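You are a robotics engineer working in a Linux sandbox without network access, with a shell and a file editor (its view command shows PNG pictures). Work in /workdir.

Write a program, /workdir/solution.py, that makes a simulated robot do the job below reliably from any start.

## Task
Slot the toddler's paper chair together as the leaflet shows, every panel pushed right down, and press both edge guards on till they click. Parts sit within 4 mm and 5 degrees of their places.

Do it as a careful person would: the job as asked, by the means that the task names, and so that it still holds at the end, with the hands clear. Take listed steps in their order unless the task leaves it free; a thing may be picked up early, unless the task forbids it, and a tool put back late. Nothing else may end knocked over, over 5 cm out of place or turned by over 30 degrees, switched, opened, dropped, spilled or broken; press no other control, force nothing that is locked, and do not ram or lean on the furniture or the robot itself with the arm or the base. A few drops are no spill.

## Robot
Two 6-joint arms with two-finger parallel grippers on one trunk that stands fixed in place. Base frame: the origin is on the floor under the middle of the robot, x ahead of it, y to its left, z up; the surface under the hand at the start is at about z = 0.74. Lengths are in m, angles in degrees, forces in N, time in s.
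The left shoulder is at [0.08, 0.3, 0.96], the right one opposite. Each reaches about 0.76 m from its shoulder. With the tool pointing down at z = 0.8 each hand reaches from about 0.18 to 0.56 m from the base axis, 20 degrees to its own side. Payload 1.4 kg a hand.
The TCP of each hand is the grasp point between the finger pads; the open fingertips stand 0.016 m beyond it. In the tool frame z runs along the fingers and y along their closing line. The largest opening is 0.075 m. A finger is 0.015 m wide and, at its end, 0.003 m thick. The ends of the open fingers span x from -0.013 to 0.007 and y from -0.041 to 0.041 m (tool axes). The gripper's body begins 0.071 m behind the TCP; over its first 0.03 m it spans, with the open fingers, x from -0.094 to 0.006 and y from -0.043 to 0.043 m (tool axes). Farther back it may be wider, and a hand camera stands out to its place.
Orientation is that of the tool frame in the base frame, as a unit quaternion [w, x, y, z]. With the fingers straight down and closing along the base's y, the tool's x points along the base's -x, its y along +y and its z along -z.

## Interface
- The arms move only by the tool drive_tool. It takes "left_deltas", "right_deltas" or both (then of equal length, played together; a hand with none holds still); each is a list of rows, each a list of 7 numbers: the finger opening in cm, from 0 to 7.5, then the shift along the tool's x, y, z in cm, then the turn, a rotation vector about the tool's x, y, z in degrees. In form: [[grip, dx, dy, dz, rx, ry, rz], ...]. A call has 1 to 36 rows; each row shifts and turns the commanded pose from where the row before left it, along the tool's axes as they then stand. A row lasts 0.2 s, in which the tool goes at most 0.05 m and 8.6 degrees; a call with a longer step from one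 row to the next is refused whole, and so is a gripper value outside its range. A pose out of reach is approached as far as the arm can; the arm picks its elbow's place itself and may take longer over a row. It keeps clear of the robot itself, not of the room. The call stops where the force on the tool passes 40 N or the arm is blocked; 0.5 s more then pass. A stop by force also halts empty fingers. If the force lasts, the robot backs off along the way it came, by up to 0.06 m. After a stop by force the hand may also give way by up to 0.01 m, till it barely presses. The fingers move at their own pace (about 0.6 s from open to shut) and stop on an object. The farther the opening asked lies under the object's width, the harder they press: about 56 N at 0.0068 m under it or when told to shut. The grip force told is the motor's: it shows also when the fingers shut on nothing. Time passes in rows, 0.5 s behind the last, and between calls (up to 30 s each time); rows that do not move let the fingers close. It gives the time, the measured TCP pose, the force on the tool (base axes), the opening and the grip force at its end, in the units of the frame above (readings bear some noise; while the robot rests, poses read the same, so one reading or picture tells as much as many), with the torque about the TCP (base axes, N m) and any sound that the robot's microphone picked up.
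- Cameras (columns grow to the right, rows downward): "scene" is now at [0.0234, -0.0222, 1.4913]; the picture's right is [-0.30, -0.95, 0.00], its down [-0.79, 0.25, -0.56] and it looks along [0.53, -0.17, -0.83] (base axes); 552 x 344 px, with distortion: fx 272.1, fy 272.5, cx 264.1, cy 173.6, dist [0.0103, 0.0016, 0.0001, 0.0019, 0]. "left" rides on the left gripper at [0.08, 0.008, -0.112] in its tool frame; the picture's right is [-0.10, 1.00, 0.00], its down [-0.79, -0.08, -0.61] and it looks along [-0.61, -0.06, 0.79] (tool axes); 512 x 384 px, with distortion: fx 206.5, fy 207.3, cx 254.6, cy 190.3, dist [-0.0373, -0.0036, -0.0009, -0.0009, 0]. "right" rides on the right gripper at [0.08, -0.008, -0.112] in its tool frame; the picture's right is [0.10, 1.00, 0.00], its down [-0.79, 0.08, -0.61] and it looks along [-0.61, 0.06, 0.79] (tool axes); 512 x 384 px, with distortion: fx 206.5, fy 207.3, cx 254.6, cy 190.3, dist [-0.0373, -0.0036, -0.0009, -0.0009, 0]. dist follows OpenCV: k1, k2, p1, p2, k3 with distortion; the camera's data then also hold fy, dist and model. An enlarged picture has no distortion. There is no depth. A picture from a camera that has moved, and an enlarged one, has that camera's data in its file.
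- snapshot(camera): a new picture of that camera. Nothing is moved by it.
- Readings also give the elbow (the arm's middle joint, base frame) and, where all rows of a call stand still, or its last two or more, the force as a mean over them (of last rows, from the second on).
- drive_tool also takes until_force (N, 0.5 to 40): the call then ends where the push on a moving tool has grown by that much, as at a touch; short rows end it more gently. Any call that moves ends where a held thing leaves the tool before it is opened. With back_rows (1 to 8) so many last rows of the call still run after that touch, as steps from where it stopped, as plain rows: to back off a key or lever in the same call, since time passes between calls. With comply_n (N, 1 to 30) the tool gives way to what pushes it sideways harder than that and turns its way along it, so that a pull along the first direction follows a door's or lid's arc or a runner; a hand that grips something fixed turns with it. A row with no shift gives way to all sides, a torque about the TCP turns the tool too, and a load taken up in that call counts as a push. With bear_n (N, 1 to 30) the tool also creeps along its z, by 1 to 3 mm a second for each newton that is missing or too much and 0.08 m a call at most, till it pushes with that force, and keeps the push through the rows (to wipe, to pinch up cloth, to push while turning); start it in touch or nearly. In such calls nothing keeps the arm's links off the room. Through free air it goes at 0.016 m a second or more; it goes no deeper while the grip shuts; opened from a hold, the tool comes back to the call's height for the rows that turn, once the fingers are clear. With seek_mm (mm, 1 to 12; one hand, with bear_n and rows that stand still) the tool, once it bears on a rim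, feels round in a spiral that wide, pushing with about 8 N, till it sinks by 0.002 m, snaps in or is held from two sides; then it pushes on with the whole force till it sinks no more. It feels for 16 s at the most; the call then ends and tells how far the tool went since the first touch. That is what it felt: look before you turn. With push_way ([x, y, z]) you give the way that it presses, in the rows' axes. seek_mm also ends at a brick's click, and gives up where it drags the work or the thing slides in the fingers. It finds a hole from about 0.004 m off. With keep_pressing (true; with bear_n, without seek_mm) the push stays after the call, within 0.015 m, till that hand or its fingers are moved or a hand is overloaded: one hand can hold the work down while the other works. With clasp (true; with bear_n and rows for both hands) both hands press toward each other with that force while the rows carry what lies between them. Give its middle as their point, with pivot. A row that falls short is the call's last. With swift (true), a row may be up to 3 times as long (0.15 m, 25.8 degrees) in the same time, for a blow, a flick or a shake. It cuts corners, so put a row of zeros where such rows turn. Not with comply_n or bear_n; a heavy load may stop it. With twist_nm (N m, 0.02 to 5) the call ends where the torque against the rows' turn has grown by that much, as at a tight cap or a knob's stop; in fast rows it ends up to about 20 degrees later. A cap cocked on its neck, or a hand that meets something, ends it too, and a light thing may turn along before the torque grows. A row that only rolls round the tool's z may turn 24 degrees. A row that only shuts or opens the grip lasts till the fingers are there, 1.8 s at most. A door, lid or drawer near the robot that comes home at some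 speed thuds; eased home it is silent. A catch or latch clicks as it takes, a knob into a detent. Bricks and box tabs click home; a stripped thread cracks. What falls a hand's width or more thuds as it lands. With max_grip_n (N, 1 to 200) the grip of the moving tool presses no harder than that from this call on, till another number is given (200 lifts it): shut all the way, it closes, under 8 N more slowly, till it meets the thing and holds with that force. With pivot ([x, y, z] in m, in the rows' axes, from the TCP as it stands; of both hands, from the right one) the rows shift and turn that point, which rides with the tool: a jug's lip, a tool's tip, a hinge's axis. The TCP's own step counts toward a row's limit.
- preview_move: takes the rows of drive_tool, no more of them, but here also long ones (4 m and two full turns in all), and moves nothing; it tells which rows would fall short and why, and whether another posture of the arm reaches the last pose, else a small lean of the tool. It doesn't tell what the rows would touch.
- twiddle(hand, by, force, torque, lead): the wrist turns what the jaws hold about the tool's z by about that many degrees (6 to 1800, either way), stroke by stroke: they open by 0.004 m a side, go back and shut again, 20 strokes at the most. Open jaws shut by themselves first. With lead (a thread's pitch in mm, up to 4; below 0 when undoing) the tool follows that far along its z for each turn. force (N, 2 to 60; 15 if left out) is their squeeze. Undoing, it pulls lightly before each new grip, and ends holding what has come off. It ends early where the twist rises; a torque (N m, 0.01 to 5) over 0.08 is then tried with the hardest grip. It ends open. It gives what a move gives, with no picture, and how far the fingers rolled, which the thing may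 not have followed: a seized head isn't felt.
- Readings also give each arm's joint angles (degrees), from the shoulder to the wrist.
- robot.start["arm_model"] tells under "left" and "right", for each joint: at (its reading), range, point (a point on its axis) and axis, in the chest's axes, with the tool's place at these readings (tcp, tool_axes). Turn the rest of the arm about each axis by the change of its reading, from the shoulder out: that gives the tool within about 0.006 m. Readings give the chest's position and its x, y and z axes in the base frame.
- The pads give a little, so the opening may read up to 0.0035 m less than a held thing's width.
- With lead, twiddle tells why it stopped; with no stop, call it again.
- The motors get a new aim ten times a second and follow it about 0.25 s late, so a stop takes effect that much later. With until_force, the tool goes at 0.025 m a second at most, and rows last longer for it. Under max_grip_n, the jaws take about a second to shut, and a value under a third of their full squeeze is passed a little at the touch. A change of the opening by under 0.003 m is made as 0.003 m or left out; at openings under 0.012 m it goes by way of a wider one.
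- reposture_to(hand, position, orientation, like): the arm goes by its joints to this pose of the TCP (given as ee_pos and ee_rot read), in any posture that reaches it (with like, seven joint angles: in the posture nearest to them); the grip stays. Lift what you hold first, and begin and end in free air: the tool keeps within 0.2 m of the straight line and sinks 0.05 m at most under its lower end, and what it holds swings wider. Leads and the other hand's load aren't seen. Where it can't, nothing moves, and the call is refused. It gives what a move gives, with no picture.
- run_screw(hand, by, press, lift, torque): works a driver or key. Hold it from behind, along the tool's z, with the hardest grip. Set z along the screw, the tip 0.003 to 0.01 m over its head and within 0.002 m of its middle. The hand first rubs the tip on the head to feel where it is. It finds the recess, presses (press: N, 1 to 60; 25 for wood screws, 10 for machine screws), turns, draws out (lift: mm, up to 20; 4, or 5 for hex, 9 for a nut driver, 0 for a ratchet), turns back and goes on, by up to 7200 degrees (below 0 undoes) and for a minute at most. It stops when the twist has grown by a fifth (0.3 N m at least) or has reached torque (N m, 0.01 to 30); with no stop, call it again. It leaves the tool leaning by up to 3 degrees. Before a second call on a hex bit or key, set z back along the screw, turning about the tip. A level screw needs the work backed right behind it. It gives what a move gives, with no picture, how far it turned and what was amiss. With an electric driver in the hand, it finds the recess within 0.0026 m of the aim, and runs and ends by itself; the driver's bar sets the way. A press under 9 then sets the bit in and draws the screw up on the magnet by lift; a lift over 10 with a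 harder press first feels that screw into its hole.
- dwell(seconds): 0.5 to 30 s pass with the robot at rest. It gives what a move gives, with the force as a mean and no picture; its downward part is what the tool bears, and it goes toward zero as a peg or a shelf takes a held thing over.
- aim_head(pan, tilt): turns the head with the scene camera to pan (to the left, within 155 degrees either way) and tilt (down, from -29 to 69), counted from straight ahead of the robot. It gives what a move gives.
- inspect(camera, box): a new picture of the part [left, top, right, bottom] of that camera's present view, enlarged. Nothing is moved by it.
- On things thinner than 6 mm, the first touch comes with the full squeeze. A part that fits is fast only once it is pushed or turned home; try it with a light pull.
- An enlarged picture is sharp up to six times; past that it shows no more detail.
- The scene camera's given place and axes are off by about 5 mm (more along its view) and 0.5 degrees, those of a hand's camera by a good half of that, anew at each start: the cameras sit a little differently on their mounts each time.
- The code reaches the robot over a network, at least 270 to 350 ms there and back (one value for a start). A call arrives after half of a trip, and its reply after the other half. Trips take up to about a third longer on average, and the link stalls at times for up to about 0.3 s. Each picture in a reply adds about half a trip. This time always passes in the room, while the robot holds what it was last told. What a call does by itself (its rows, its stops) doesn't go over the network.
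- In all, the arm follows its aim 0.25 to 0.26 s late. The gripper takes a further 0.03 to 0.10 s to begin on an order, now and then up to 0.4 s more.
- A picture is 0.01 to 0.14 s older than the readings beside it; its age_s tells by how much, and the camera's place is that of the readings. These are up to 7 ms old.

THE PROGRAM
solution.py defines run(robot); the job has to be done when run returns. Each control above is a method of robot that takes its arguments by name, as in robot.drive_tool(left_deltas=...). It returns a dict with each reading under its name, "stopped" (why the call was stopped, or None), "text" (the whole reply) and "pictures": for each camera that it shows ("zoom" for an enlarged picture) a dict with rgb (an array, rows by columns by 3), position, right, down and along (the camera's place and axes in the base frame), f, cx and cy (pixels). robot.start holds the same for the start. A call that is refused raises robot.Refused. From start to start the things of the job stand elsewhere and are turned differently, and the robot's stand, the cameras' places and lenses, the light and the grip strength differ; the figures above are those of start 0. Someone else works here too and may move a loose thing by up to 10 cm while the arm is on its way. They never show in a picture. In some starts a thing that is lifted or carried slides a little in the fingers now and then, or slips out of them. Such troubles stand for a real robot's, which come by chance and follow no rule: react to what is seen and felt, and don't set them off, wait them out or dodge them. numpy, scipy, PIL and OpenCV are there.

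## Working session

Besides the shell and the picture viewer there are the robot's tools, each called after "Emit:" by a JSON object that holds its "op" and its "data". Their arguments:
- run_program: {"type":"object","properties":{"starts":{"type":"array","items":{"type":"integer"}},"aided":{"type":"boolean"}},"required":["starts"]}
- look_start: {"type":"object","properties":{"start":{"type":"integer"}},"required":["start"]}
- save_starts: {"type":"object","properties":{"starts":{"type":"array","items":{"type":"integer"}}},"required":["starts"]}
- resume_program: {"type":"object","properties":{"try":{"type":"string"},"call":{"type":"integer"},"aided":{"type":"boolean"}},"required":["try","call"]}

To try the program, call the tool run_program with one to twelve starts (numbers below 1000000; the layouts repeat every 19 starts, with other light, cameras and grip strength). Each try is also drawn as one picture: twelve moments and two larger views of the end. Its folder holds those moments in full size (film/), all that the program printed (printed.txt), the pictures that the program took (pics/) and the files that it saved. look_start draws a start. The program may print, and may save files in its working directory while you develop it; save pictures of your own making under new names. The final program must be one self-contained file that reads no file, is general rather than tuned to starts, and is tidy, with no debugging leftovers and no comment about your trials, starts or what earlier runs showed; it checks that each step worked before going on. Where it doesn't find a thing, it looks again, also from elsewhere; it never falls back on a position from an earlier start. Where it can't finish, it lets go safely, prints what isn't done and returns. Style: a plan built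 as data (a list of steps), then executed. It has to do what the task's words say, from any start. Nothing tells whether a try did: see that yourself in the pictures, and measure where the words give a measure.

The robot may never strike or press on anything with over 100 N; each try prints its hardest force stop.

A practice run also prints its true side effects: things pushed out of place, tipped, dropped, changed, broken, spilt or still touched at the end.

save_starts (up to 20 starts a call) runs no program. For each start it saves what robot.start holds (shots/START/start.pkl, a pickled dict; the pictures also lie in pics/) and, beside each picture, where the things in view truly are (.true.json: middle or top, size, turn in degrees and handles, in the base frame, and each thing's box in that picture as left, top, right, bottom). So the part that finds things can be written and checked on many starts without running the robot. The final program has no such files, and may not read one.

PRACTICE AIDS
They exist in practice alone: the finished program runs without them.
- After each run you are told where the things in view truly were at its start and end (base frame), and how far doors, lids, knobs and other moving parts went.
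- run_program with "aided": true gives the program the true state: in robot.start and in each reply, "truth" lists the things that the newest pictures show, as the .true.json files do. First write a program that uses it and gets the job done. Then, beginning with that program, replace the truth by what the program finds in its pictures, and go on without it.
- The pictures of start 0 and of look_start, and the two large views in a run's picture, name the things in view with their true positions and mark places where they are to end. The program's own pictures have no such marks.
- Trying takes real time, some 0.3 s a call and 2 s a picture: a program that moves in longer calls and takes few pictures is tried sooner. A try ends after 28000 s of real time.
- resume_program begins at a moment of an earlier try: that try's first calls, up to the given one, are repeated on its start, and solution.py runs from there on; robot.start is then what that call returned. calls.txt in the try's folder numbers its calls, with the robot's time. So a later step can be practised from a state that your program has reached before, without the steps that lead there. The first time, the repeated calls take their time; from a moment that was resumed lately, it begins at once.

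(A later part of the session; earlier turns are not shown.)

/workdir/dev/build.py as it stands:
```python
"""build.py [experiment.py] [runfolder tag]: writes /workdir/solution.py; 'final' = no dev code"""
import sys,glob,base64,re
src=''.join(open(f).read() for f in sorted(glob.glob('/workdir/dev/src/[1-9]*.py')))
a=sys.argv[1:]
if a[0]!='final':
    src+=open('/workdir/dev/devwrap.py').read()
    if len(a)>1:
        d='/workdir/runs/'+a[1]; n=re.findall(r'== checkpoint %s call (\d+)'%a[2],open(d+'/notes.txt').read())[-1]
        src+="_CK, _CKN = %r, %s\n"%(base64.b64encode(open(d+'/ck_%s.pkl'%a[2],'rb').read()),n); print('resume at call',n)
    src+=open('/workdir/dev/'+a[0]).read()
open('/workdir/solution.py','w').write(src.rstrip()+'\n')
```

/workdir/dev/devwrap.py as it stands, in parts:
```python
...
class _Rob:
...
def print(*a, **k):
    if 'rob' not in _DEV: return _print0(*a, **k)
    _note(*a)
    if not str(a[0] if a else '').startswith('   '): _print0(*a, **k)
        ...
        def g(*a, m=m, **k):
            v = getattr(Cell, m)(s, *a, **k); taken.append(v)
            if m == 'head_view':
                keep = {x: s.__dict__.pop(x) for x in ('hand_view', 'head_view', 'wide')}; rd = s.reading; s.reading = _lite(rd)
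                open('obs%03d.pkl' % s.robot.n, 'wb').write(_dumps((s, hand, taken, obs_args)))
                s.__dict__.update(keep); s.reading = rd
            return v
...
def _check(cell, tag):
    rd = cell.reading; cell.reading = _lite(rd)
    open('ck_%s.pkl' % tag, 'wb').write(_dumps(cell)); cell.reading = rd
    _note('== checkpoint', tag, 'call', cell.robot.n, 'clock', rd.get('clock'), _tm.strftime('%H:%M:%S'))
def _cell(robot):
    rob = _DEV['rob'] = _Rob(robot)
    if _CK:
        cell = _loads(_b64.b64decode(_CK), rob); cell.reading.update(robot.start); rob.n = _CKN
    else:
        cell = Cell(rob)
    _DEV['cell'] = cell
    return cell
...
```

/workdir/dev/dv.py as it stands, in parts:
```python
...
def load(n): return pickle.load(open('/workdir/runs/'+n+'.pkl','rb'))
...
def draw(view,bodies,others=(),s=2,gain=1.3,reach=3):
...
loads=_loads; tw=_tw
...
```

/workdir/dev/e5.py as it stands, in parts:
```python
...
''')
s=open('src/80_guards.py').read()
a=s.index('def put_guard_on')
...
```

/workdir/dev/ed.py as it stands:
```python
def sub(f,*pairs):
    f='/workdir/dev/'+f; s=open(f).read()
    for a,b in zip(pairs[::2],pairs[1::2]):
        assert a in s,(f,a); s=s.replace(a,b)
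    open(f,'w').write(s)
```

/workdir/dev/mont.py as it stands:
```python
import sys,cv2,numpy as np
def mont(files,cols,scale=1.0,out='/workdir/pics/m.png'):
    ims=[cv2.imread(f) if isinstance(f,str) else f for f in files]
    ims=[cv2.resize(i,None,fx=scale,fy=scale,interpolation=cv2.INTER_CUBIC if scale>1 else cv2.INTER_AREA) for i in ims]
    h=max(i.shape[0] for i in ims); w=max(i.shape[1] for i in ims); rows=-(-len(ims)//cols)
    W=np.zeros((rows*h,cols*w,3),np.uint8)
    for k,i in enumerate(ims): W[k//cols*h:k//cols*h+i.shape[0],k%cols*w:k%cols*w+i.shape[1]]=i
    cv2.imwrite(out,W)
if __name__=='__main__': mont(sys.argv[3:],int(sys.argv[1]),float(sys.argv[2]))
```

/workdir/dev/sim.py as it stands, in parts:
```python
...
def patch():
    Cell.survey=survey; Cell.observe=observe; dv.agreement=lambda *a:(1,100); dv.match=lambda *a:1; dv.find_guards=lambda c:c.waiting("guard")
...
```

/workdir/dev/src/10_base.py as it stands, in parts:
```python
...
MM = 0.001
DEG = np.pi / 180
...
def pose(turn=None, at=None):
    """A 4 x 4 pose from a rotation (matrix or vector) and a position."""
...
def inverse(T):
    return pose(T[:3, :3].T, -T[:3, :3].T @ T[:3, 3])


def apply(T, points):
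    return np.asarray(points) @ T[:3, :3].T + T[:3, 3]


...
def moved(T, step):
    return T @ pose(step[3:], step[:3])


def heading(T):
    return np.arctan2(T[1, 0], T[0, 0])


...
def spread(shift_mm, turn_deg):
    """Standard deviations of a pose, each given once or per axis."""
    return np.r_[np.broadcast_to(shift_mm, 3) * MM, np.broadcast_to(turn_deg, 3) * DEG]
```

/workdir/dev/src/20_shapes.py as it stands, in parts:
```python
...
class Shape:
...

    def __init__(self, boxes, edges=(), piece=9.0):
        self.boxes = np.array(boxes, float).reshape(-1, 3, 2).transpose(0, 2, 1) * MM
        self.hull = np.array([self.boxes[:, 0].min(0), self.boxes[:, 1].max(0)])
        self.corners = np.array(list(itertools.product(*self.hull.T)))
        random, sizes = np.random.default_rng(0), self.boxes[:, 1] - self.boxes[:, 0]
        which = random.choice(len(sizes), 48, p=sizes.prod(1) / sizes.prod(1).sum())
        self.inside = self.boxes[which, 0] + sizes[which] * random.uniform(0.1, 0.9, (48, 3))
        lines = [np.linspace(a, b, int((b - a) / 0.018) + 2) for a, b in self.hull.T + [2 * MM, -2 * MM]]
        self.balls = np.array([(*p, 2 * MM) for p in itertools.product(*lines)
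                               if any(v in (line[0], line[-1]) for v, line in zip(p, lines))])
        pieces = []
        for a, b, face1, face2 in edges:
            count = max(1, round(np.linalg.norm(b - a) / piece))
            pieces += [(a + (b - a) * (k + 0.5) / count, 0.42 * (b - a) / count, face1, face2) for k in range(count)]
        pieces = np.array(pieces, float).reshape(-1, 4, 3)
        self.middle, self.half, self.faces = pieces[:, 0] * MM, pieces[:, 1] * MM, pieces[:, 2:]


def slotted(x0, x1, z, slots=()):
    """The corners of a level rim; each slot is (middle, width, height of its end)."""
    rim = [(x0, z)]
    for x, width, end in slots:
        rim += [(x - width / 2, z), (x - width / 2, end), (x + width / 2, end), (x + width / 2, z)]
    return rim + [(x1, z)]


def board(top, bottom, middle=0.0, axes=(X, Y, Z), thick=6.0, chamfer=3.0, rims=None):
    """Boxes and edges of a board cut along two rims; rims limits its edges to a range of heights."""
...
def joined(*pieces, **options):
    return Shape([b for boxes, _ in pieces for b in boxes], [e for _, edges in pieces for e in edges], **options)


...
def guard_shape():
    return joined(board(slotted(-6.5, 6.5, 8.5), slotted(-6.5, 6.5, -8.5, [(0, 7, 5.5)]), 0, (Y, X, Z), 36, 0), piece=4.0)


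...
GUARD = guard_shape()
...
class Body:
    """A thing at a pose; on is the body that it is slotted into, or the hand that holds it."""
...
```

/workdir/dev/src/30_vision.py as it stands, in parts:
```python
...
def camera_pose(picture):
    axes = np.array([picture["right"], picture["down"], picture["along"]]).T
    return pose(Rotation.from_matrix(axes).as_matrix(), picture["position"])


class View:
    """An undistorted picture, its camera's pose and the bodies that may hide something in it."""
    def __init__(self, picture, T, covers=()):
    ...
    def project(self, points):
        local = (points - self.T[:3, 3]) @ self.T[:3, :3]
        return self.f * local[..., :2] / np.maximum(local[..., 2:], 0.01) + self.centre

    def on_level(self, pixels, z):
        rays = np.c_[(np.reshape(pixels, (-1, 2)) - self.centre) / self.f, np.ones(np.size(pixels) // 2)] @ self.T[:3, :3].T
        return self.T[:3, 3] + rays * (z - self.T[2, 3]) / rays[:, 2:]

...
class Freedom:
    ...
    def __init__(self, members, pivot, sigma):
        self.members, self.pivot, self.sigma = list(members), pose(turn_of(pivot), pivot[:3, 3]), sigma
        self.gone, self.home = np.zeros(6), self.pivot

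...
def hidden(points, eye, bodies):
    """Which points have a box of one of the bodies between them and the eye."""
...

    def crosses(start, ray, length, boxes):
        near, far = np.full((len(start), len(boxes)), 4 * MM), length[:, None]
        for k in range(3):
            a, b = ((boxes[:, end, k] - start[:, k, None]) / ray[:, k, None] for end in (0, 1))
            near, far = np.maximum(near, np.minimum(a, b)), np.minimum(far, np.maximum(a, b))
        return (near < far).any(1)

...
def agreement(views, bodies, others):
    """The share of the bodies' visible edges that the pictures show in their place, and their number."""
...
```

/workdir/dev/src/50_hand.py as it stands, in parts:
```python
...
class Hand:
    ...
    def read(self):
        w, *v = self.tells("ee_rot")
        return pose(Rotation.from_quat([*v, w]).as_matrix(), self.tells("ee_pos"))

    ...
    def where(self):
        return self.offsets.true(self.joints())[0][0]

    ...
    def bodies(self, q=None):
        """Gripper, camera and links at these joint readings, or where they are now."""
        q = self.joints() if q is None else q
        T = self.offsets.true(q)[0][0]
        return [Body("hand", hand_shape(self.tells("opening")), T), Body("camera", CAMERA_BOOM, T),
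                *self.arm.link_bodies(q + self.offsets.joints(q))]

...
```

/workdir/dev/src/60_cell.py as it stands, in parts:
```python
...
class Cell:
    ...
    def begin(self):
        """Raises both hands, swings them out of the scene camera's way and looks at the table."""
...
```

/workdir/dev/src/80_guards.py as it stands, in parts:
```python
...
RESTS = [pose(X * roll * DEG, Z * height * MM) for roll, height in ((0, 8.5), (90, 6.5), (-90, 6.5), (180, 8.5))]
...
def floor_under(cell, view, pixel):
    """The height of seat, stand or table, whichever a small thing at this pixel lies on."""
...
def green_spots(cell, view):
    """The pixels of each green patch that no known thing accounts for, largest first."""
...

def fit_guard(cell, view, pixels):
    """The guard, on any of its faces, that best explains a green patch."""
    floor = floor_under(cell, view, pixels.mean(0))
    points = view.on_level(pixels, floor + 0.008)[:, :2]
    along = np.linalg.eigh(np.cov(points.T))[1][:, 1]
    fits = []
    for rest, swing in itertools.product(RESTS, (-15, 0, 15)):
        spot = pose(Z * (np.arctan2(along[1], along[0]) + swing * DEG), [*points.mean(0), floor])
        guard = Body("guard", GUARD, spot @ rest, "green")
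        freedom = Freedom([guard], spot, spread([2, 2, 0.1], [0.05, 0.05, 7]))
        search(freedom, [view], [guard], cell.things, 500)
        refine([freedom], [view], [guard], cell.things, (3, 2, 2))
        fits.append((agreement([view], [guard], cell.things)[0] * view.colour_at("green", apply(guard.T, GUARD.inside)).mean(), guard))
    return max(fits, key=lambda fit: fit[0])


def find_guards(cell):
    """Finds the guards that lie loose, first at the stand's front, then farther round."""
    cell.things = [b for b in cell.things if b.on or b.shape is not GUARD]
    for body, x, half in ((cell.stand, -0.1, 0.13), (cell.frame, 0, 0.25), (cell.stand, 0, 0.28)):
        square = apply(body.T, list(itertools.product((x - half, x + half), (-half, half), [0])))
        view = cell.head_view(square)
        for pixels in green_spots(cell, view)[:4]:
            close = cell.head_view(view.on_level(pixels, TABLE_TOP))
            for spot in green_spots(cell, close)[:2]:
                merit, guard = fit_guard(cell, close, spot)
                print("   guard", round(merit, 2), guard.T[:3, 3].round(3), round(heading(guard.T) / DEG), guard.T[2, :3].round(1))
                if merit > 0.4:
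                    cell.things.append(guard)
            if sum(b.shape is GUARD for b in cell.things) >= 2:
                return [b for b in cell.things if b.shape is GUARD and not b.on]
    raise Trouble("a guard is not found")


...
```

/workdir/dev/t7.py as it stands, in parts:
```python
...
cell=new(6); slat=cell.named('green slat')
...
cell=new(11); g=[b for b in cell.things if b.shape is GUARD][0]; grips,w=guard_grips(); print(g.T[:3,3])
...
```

View /workdir/pics/m.png

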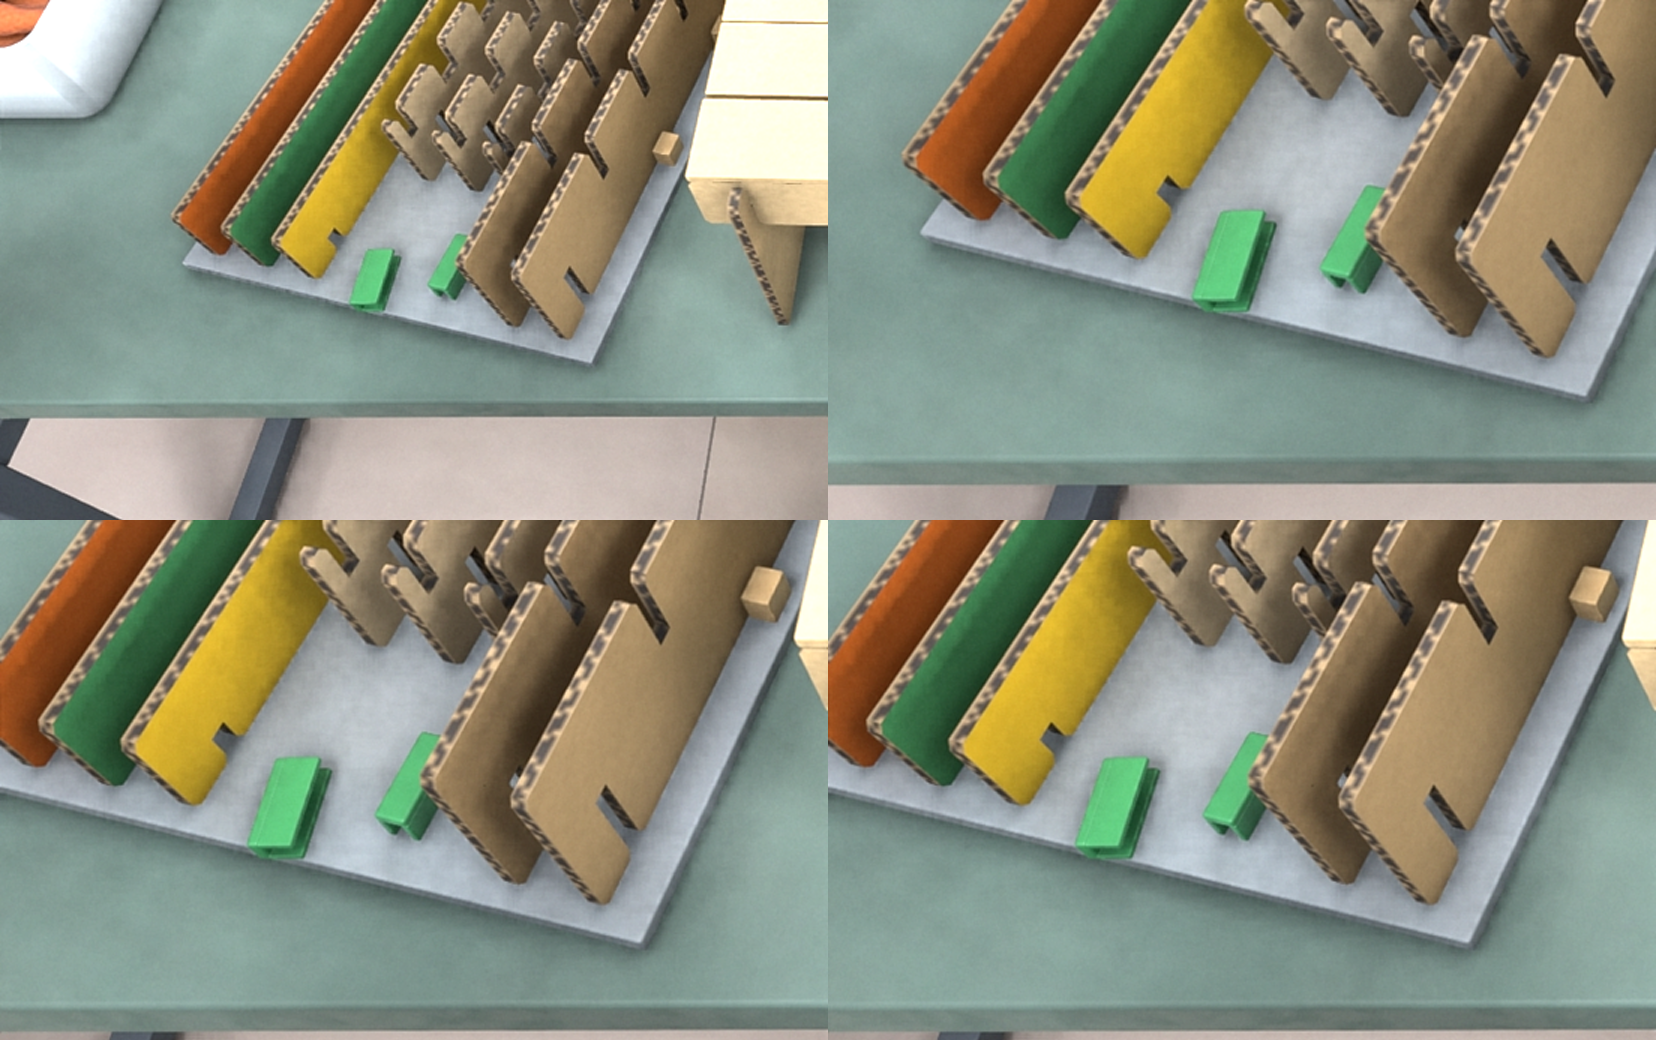

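```bash
cd /workdir/dev; cat > t16.py <<'E'
from dv import *
ims=[cv2.imread('/workdir/runs/011_start24/pics/%03d_zoom.png'%n).astype('f4') for n in (372,374)]
im=(ims[0]+ims[1])/2
c=im[130:240,155:305]
cv2.imwrite('/workdir/pics/m.png',cv2.resize(np.clip(c*1.4,0,255).astype('u1'),None,fx=9,fy=9,interpolation=cv2.INTER_CUBIC))
E
python3 t16.py; cat ed.py; ls ../runs/*/pics/*left*.png | wc -l; grep -l guard ../runs/*/printed.txt
```

```text
def sub(f,*pairs):
    f='/workdir/dev/'+f; s=open(f).read()
    for a,b in zip(pairs[::2],pairs[1::2]):
        assert a in s,(f,a); s=s.replace(a,b)
    open(f,'w').write(s)
178
../runs/003_start8/printed.txt
../runs/010_start11/printed.txt
../runs/010_start14/printed.txt
../runs/010_start8/printed.txt
../runs/011_start24/printed.txt
```

View /workdir/pics/m.png

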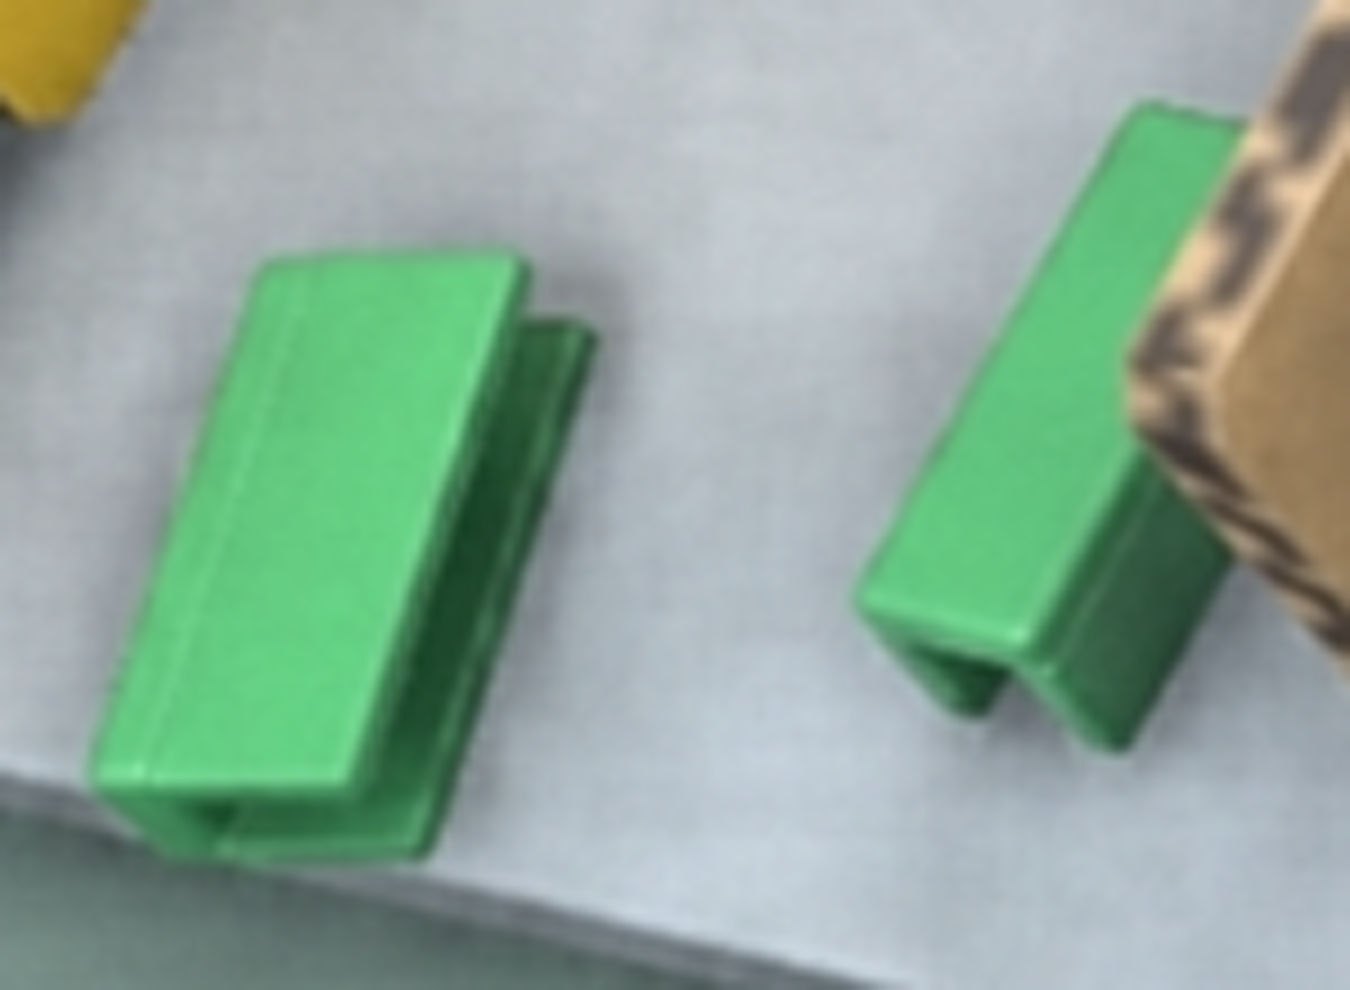

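```bash
cd /workdir/dev; python3 - <<'E'
from ed import sub
sub('src/20_shapes.py',
'''    def __init__(self, boxes, edges=(), piece=9.0):
        self.boxes''','''    def __init__(self, boxes, edges=(), piece=9.0, skin=4.0):
        self.skin = skin * MM  # how deep within the boxes an edge may lie
        self.boxes''',
'''    return joined(board(slotted(-6.5, 6.5, 8.5), slotted(-6.5, 6.5, -8.5, [(0, 7, 5.5)]), 0, (Y, X, Z), 36, 0), piece=4.0)''',
'''    profile = board(slotted(-6.3, 6.3, 8.3), slotted(-6.3, 6.3, -8.3, [(0, 7.4, 5.5)]), 0, (Y, X, Z), 35.6, 0)
    return joined(profile, piece=4.0, skin=0.1)''')
sub('src/30_vision.py',
'''    def crosses(start, ray, length, boxes):
        near, far = np.full((len(start), len(boxes)), 4 * MM), length[:, None]''',
'''    def crosses(start, ray, length, boxes):
        near, far = np.full((len(start), len(boxes)), body.shape.skin), length[:, None]''',
'''    def on_level(self, pixels, z):
        rays = np.c_[(np.reshape(pixels, (-1, 2)) - self.centre) / self.f, np.ones(np.size(pixels) // 2)] @ self.T[:3, :3].T
''','''    def rays(self, pixels):
        return np.c_[(np.reshape(pixels, (-1, 2)) - self.centre) / self.f, np.ones(np.size(pixels) // 2)] @ self.T[:3, :3].T

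    def on_level(self, pixels, z):
        rays = self.rays(pixels)
''')
s=open('src/80_guards.py').read()
a=s.index('def fit_guard'); b=s.index('def find_guards')
s=s[:a]+'''def guard_faces(T, eye, rays):
    """For each ray, a number for the face of a guard that it meets; 0 for none."""
    start, rays = apply(inverse(T), eye), (rays @ T[:3, :3])[:, None] + 1e-9
    ends = (GUARD.boxes[:, 0] - start) / rays, (GUARD.boxes[:, 1] - start) / rays
    entries = np.minimum(*ends)
    depths = np.where(entries.max(2) < np.maximum(*ends).min(2), entries.max(2), 9)
    index, box = np.arange(len(rays)), depths.argmin(1)
    axis = entries[index, box].argmax(1)
    inner = abs(start[axis] + depths[index, box] * rays[index, 0, axis]) < GUARD.hull[1, axis] - MM
    return (depths[index, box] < 9) * (1 + axis + 3 * inner)


def fit_guard(cell, view, patch):
    """The guard, on any of its faces, whose outline and shading best explain a green patch; and how well, up to 1."""
    floor, eye = floor_under(cell, view, patch.mean(0)), view.T[:3, 3]
    points = view.on_level(patch, floor + 0.01)[:, :2]
    along = np.linalg.eigh(np.cov(points.T))[1][:, 1]
    area = cv2.dilate(cv2.fillConvexPoly(np.zeros(view.size[::-1], np.uint8), cv2.convexHull(patch.astype(np.int32)), 1), np.ones((21, 21)))
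    pixels = np.argwhere(area)[:, ::-1]
    pixels = pixels[~hidden(view.on_level(pixels, floor + 0.017), eye, cell.things + view.covers)]
    red, tone, _ = view.tones[pixels[:, 1], pixels[:, 0]].T
    green, rays = np.clip((tone - red - 0.2) / 0.15, 0, 1), view.rays(pixels)

    def merit(T):
        faces = guard_faces(T, eye, rays)
        means = np.bincount(faces, green * tone, 7) / (np.bincount(faces, green, 7) + 1e-6)
        alike = np.exp(-((tone - means[faces]) / 0.3) ** 2)
        return (green * (faces > 0) * alike).sum() / np.maximum(green, faces > 0).sum()

    fits = []
    for rest, swing in itertools.product(RESTS, (-15, 15)):
        spot = pose(Z * (np.arctan2(along[1], along[0]) + swing * DEG), [*points.mean(0), floor])
        best = merit(spot @ rest)
        for size in (3, 3, 3, 1.5, 1.5, 1.5, 0.7, 0.7, 0.3):
            for step in np.vstack([np.diag(spread(size, 3 * size))[[0, 1, 5]] * sign for sign in (1, -1)]):
                value = merit(moved(spot, step) @ rest)
                if value > best:
                    best, spot = value, moved(spot, step)
        fits.append((best, Body("guard", GUARD, spot @ rest, "green")))
    print("   fits", np.round([max(a[0], b[0]) for a, b in zip(fits[::2], fits[1::2])], 2))
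    return max(fits, key=lambda fit: fit[0])


'''+s[b:]
open('src/80_guards.py','w').write(s)
E
cat > t15.py <<'E'
from dv import *
def picview(run,n,cell):
    p=json.load(open('/workdir/runs/%s/pics/%03d_zoom.json'%(run,n))); p['rgb']=cv2.imread('/workdir/runs/%s/pics/%03d_zoom.png'%(run,n))[...,::-1].copy()
    return View(p,camera_pose(p)@cell.head_fix)
def crop(view,bodies,others,s=5,r=42):
    c=view.project(bodies[0].T[:3,3]).astype(int).clip(r,view.size-r); im=draw(view,bodies,others,s=s,gain=1.5)
    return im[(c[1]-r)*s:(c[1]+r)*s,(c[0]-r)*s:(c[0]+r)*s]
if __name__=='__main__':
  run=sys.argv[1]; cell=loads(open('/workdir/runs/%s/ck_%s.pkl'%(run,sys.argv[2]),'rb').read()); cell.things=[b for b in cell.things if b.shape is not GUARD]; ims=[]
  for b in cell.things: b.shape.skin=getattr(b.shape,'skin',.004)
  for n in map(int,sys.argv[3:]):
    view=picview(run,n,cell)
    for pixels in green_spots(cell,view):
        t=time.time(); m,g=fit_guard(cell,view,pixels); print(round(m,2),g.T[:3,3],round(heading(g.T)/DEG),g.T[2,:3].round(),agreement([view],[g],cell.things),time.time()-t); ims.append(crop(view,[g],cell.things))
  mont(ims,4)
E
python3 t15.py 011_start24 13 370 371 372 374; grep -n "guard" ../runs/010_start*/notes.txt | head -30
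```

```text
   fits [0.71 0.87 0.86 0.68]
0.87 [0.366 0.426 0.755] -180 [0. 1. 0.] (np.float64(0.8428571428571429), 70) 0.590625524520874
   fits [0.86 0.77 0.78 0.83]
0.86 [0.374 0.378 0.757] 166 [0. 0. 1.] (np.float64(0.9230769230769231), 39) 0.3975212574005127
   fits [0.7  0.89 0.88 0.68]
0.89 [0.367 0.426 0.755] -179 [0. 1. 0.] (np.float64(0.6285714285714286), 70) 1.1235861778259277
   fits [0.89 0.79 0.79 0.85]
0.89 [0.374 0.378 0.757] 166 [0. 0. 1.] (np.float64(0.7567567567567568), 37) 0.7341063022613525
   fits [0.7  0.89 0.88 0.67]
0.89 [0.366 0.426 0.755] -179 [0. 1. 0.] (np.float64(0.6285714285714286), 70) 1.1109342575073242
   fits [0.88 0.79 0.79 0.85]
0.88 [0.374 0.378 0.757] 165 [0. 0. 1.] (np.float64(0.8378378378378378), 37) 0.7238681316375732
   fits [0.7  0.89 0.87 0.67]
0.89 [0.366 0.426 0.755] 180 [0. 1. 0.] (np.float64(0.6285714285714286), 70) 1.1203975677490234
   fits [0.88 0.79 0.79 0.85]
0.88 [0.374 0.378 0.757] 166 [0. 0. 1.] (np.float64(0.8378378378378378), 37) 0.703751802444458
```

View /workdir/pics/m.png

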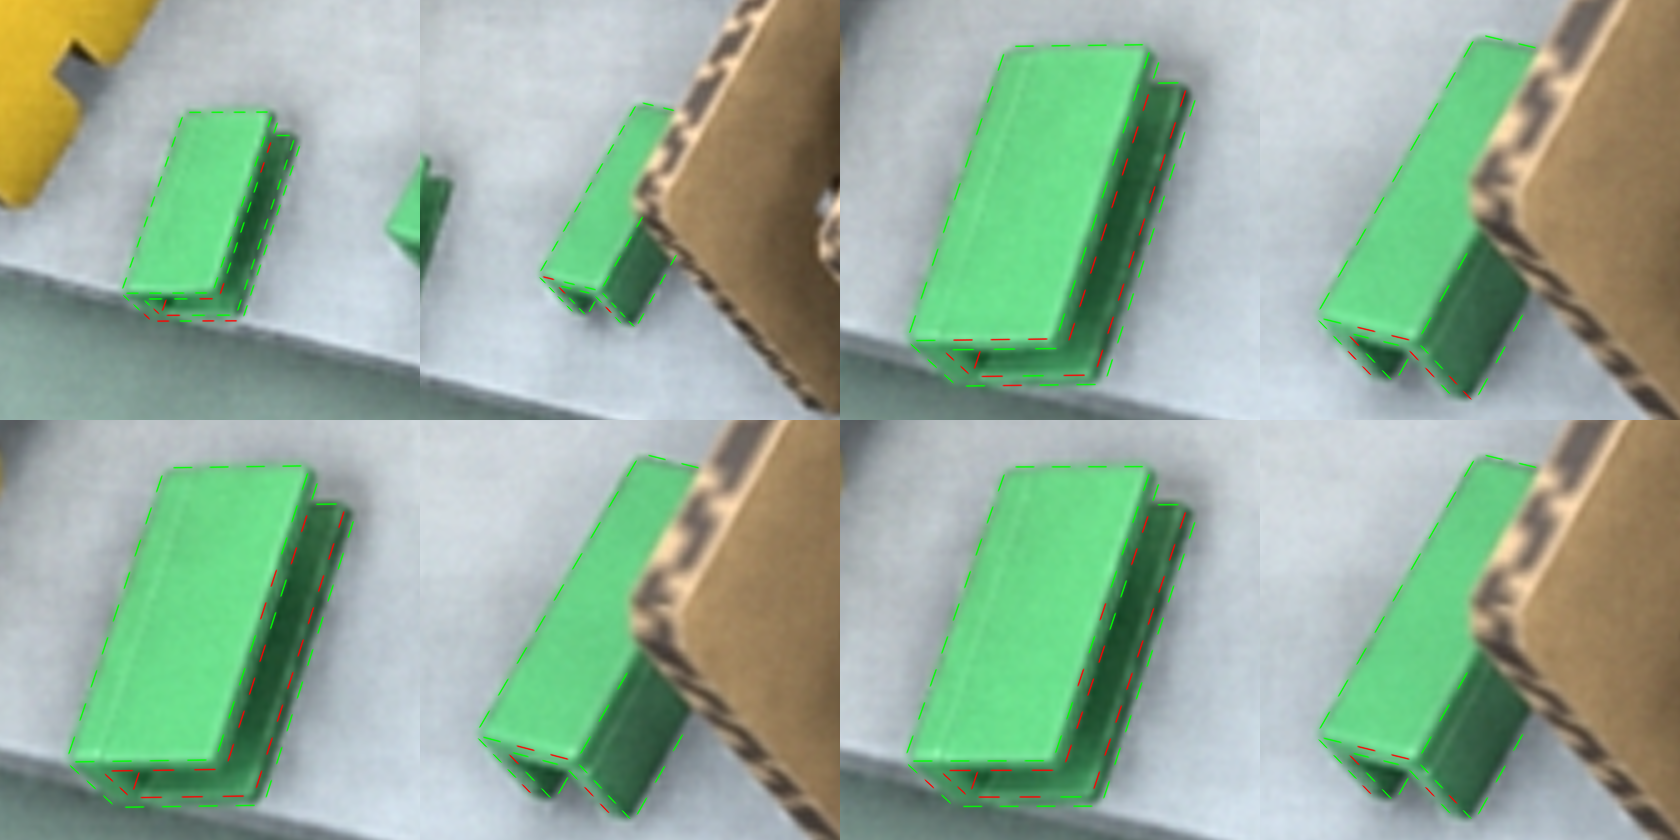

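```bash
cd /workdir/dev; cp src/80_guards.py /tmp/g.py; for tol in 0.2 0.12 0.08; do sed "s#/ 0.3) \*\* 2)#/ $tol) ** 2)#" /tmp/g.py > src/80_guards.py; echo tol $tol; python3 t15.py 011_start24 13 370 372 | grep fits; done; cp /tmp/g.py src/80_guards.py; python3 - <<'E'
from t15 import *
run='011_start24'; cell=loads(open('/workdir/runs/%s/ck_%s.pkl'%(run,13),'rb').read()); cell.things=[b for b in cell.things if b.shape is not GUARD]
v=picview(run,372,cell); ims=[]
for px in green_spots(cell,v):
    m,g=fit_guard(cell,v,px); c=px.mean(0).astype(int)
    P=np.array([(x,y) for y in range(c[1]-45,c[1]+45) for x in range(c[0]-45,c[0]+45)])
    f=guard_faces(g.T,v.T[:3,3],v.rays(P)); r,t,b=v.tones[P[:,1],P[:,0]].T
    for k in range(7):
        if (f==k).any(): print(k,(f==k).sum(),t[f==k].mean().round(2),t[f==k].std().round(2),(t-r)[f==k].mean().round(2),(t-r)[f==k].std().round(2),(t-b)[f==k].mean().round(2))
E
```

```text
tol 0.2
   fits [0.64 0.81 0.81 0.61]
   fits [0.81 0.72 0.73 0.78]
   fits [0.63 0.83 0.82 0.6 ]
   fits [0.83 0.73 0.73 0.8 ]
tol 0.12
   fits [0.57 0.7  0.71 0.54]
   fits [0.71 0.62 0.63 0.69]
   fits [0.56 0.72 0.72 0.53]
   fits [0.72 0.62 0.63 0.71]
tol 0.08
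   fits [0.51 0.61 0.62 0.48]
   fits [0.61 0.51 0.52 0.6 ]
   fits [0.51 0.63 0.63 0.48]
   fits [0.63 0.53 0.54 0.62]
   fits [0.7  0.89 0.88 0.67]
0 5395 4.85 0.18 0.07 0.05 -0.01
1 145 4.7 0.1 0.5 0.13 0.29
2 1731 5.05 0.05 0.6 0.08 0.39
3 297 4.55 0.17 0.49 0.12 0.29
5 509 4.36 0.15 0.62 0.07 0.37
6 23 4.6 0.08 0.67 0.04 0.39
   fits [0.88 0.79 0.79 0.85]
0 5640 4.87 0.21 0.01 0.09 0.03
1 94 4.75 0.13 0.42 0.11 0.22
2 1020 4.53 0.2 0.1 0.3 0.25
3 1297 4.95 0.14 0.45 0.27 0.33
5 49 4.4 0.2 0.54 0.09 0.29
```

```bash
cd /workdir/dev; python3 - <<'E'
from ed import sub
sub('src/80_guards.py',
'''        alike = np.exp(-((tone - means[faces]) / 0.3) ** 2)
        return (green * (faces > 0) * alike).sum() / np.maximum(green, faces > 0).sum()
''','''        rim = green * (faces > 0) * (faces < 4) * (faces != 1 + abs(T[2, :3]).argmax())
        hollow = ((rim * tone).sum() / (rim.sum() + 1e-6) - 0.1 - tone).clip(-0.15, 0.15) * (faces > 3)
        alike = np.exp(-((tone - means[faces]) / 0.3) ** 2) + 2.5 * hollow
        return (green * (faces > 0) * alike).sum() / np.maximum(green, faces > 0).sum()
''')
E
python3 t15.py 011_start24 13 370 372 | grep fits
cat > x6.py <<'E'


def run(robot):
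    cell=_cell(robot)
    try:
        cell.begin(); cell.next=0; _check(cell,'begin')
        _pk.dump([t for t in cell.robot.truth if 'guard' in t['name']],open('truth.pkl','wb'))
        find_guards(cell)
    except Trouble as t: print(t)
    except Exception: print(_tb.format_exc()[-500:])
E
python3 build.py x6.py
```

```text
   fits [0.71 0.91 0.85 0.57]
   fits [0.85 0.78 0.77 0.68]
   fits [0.7  0.93 0.86 0.56]
   fits [0.88 0.8  0.78 0.7 ]
```

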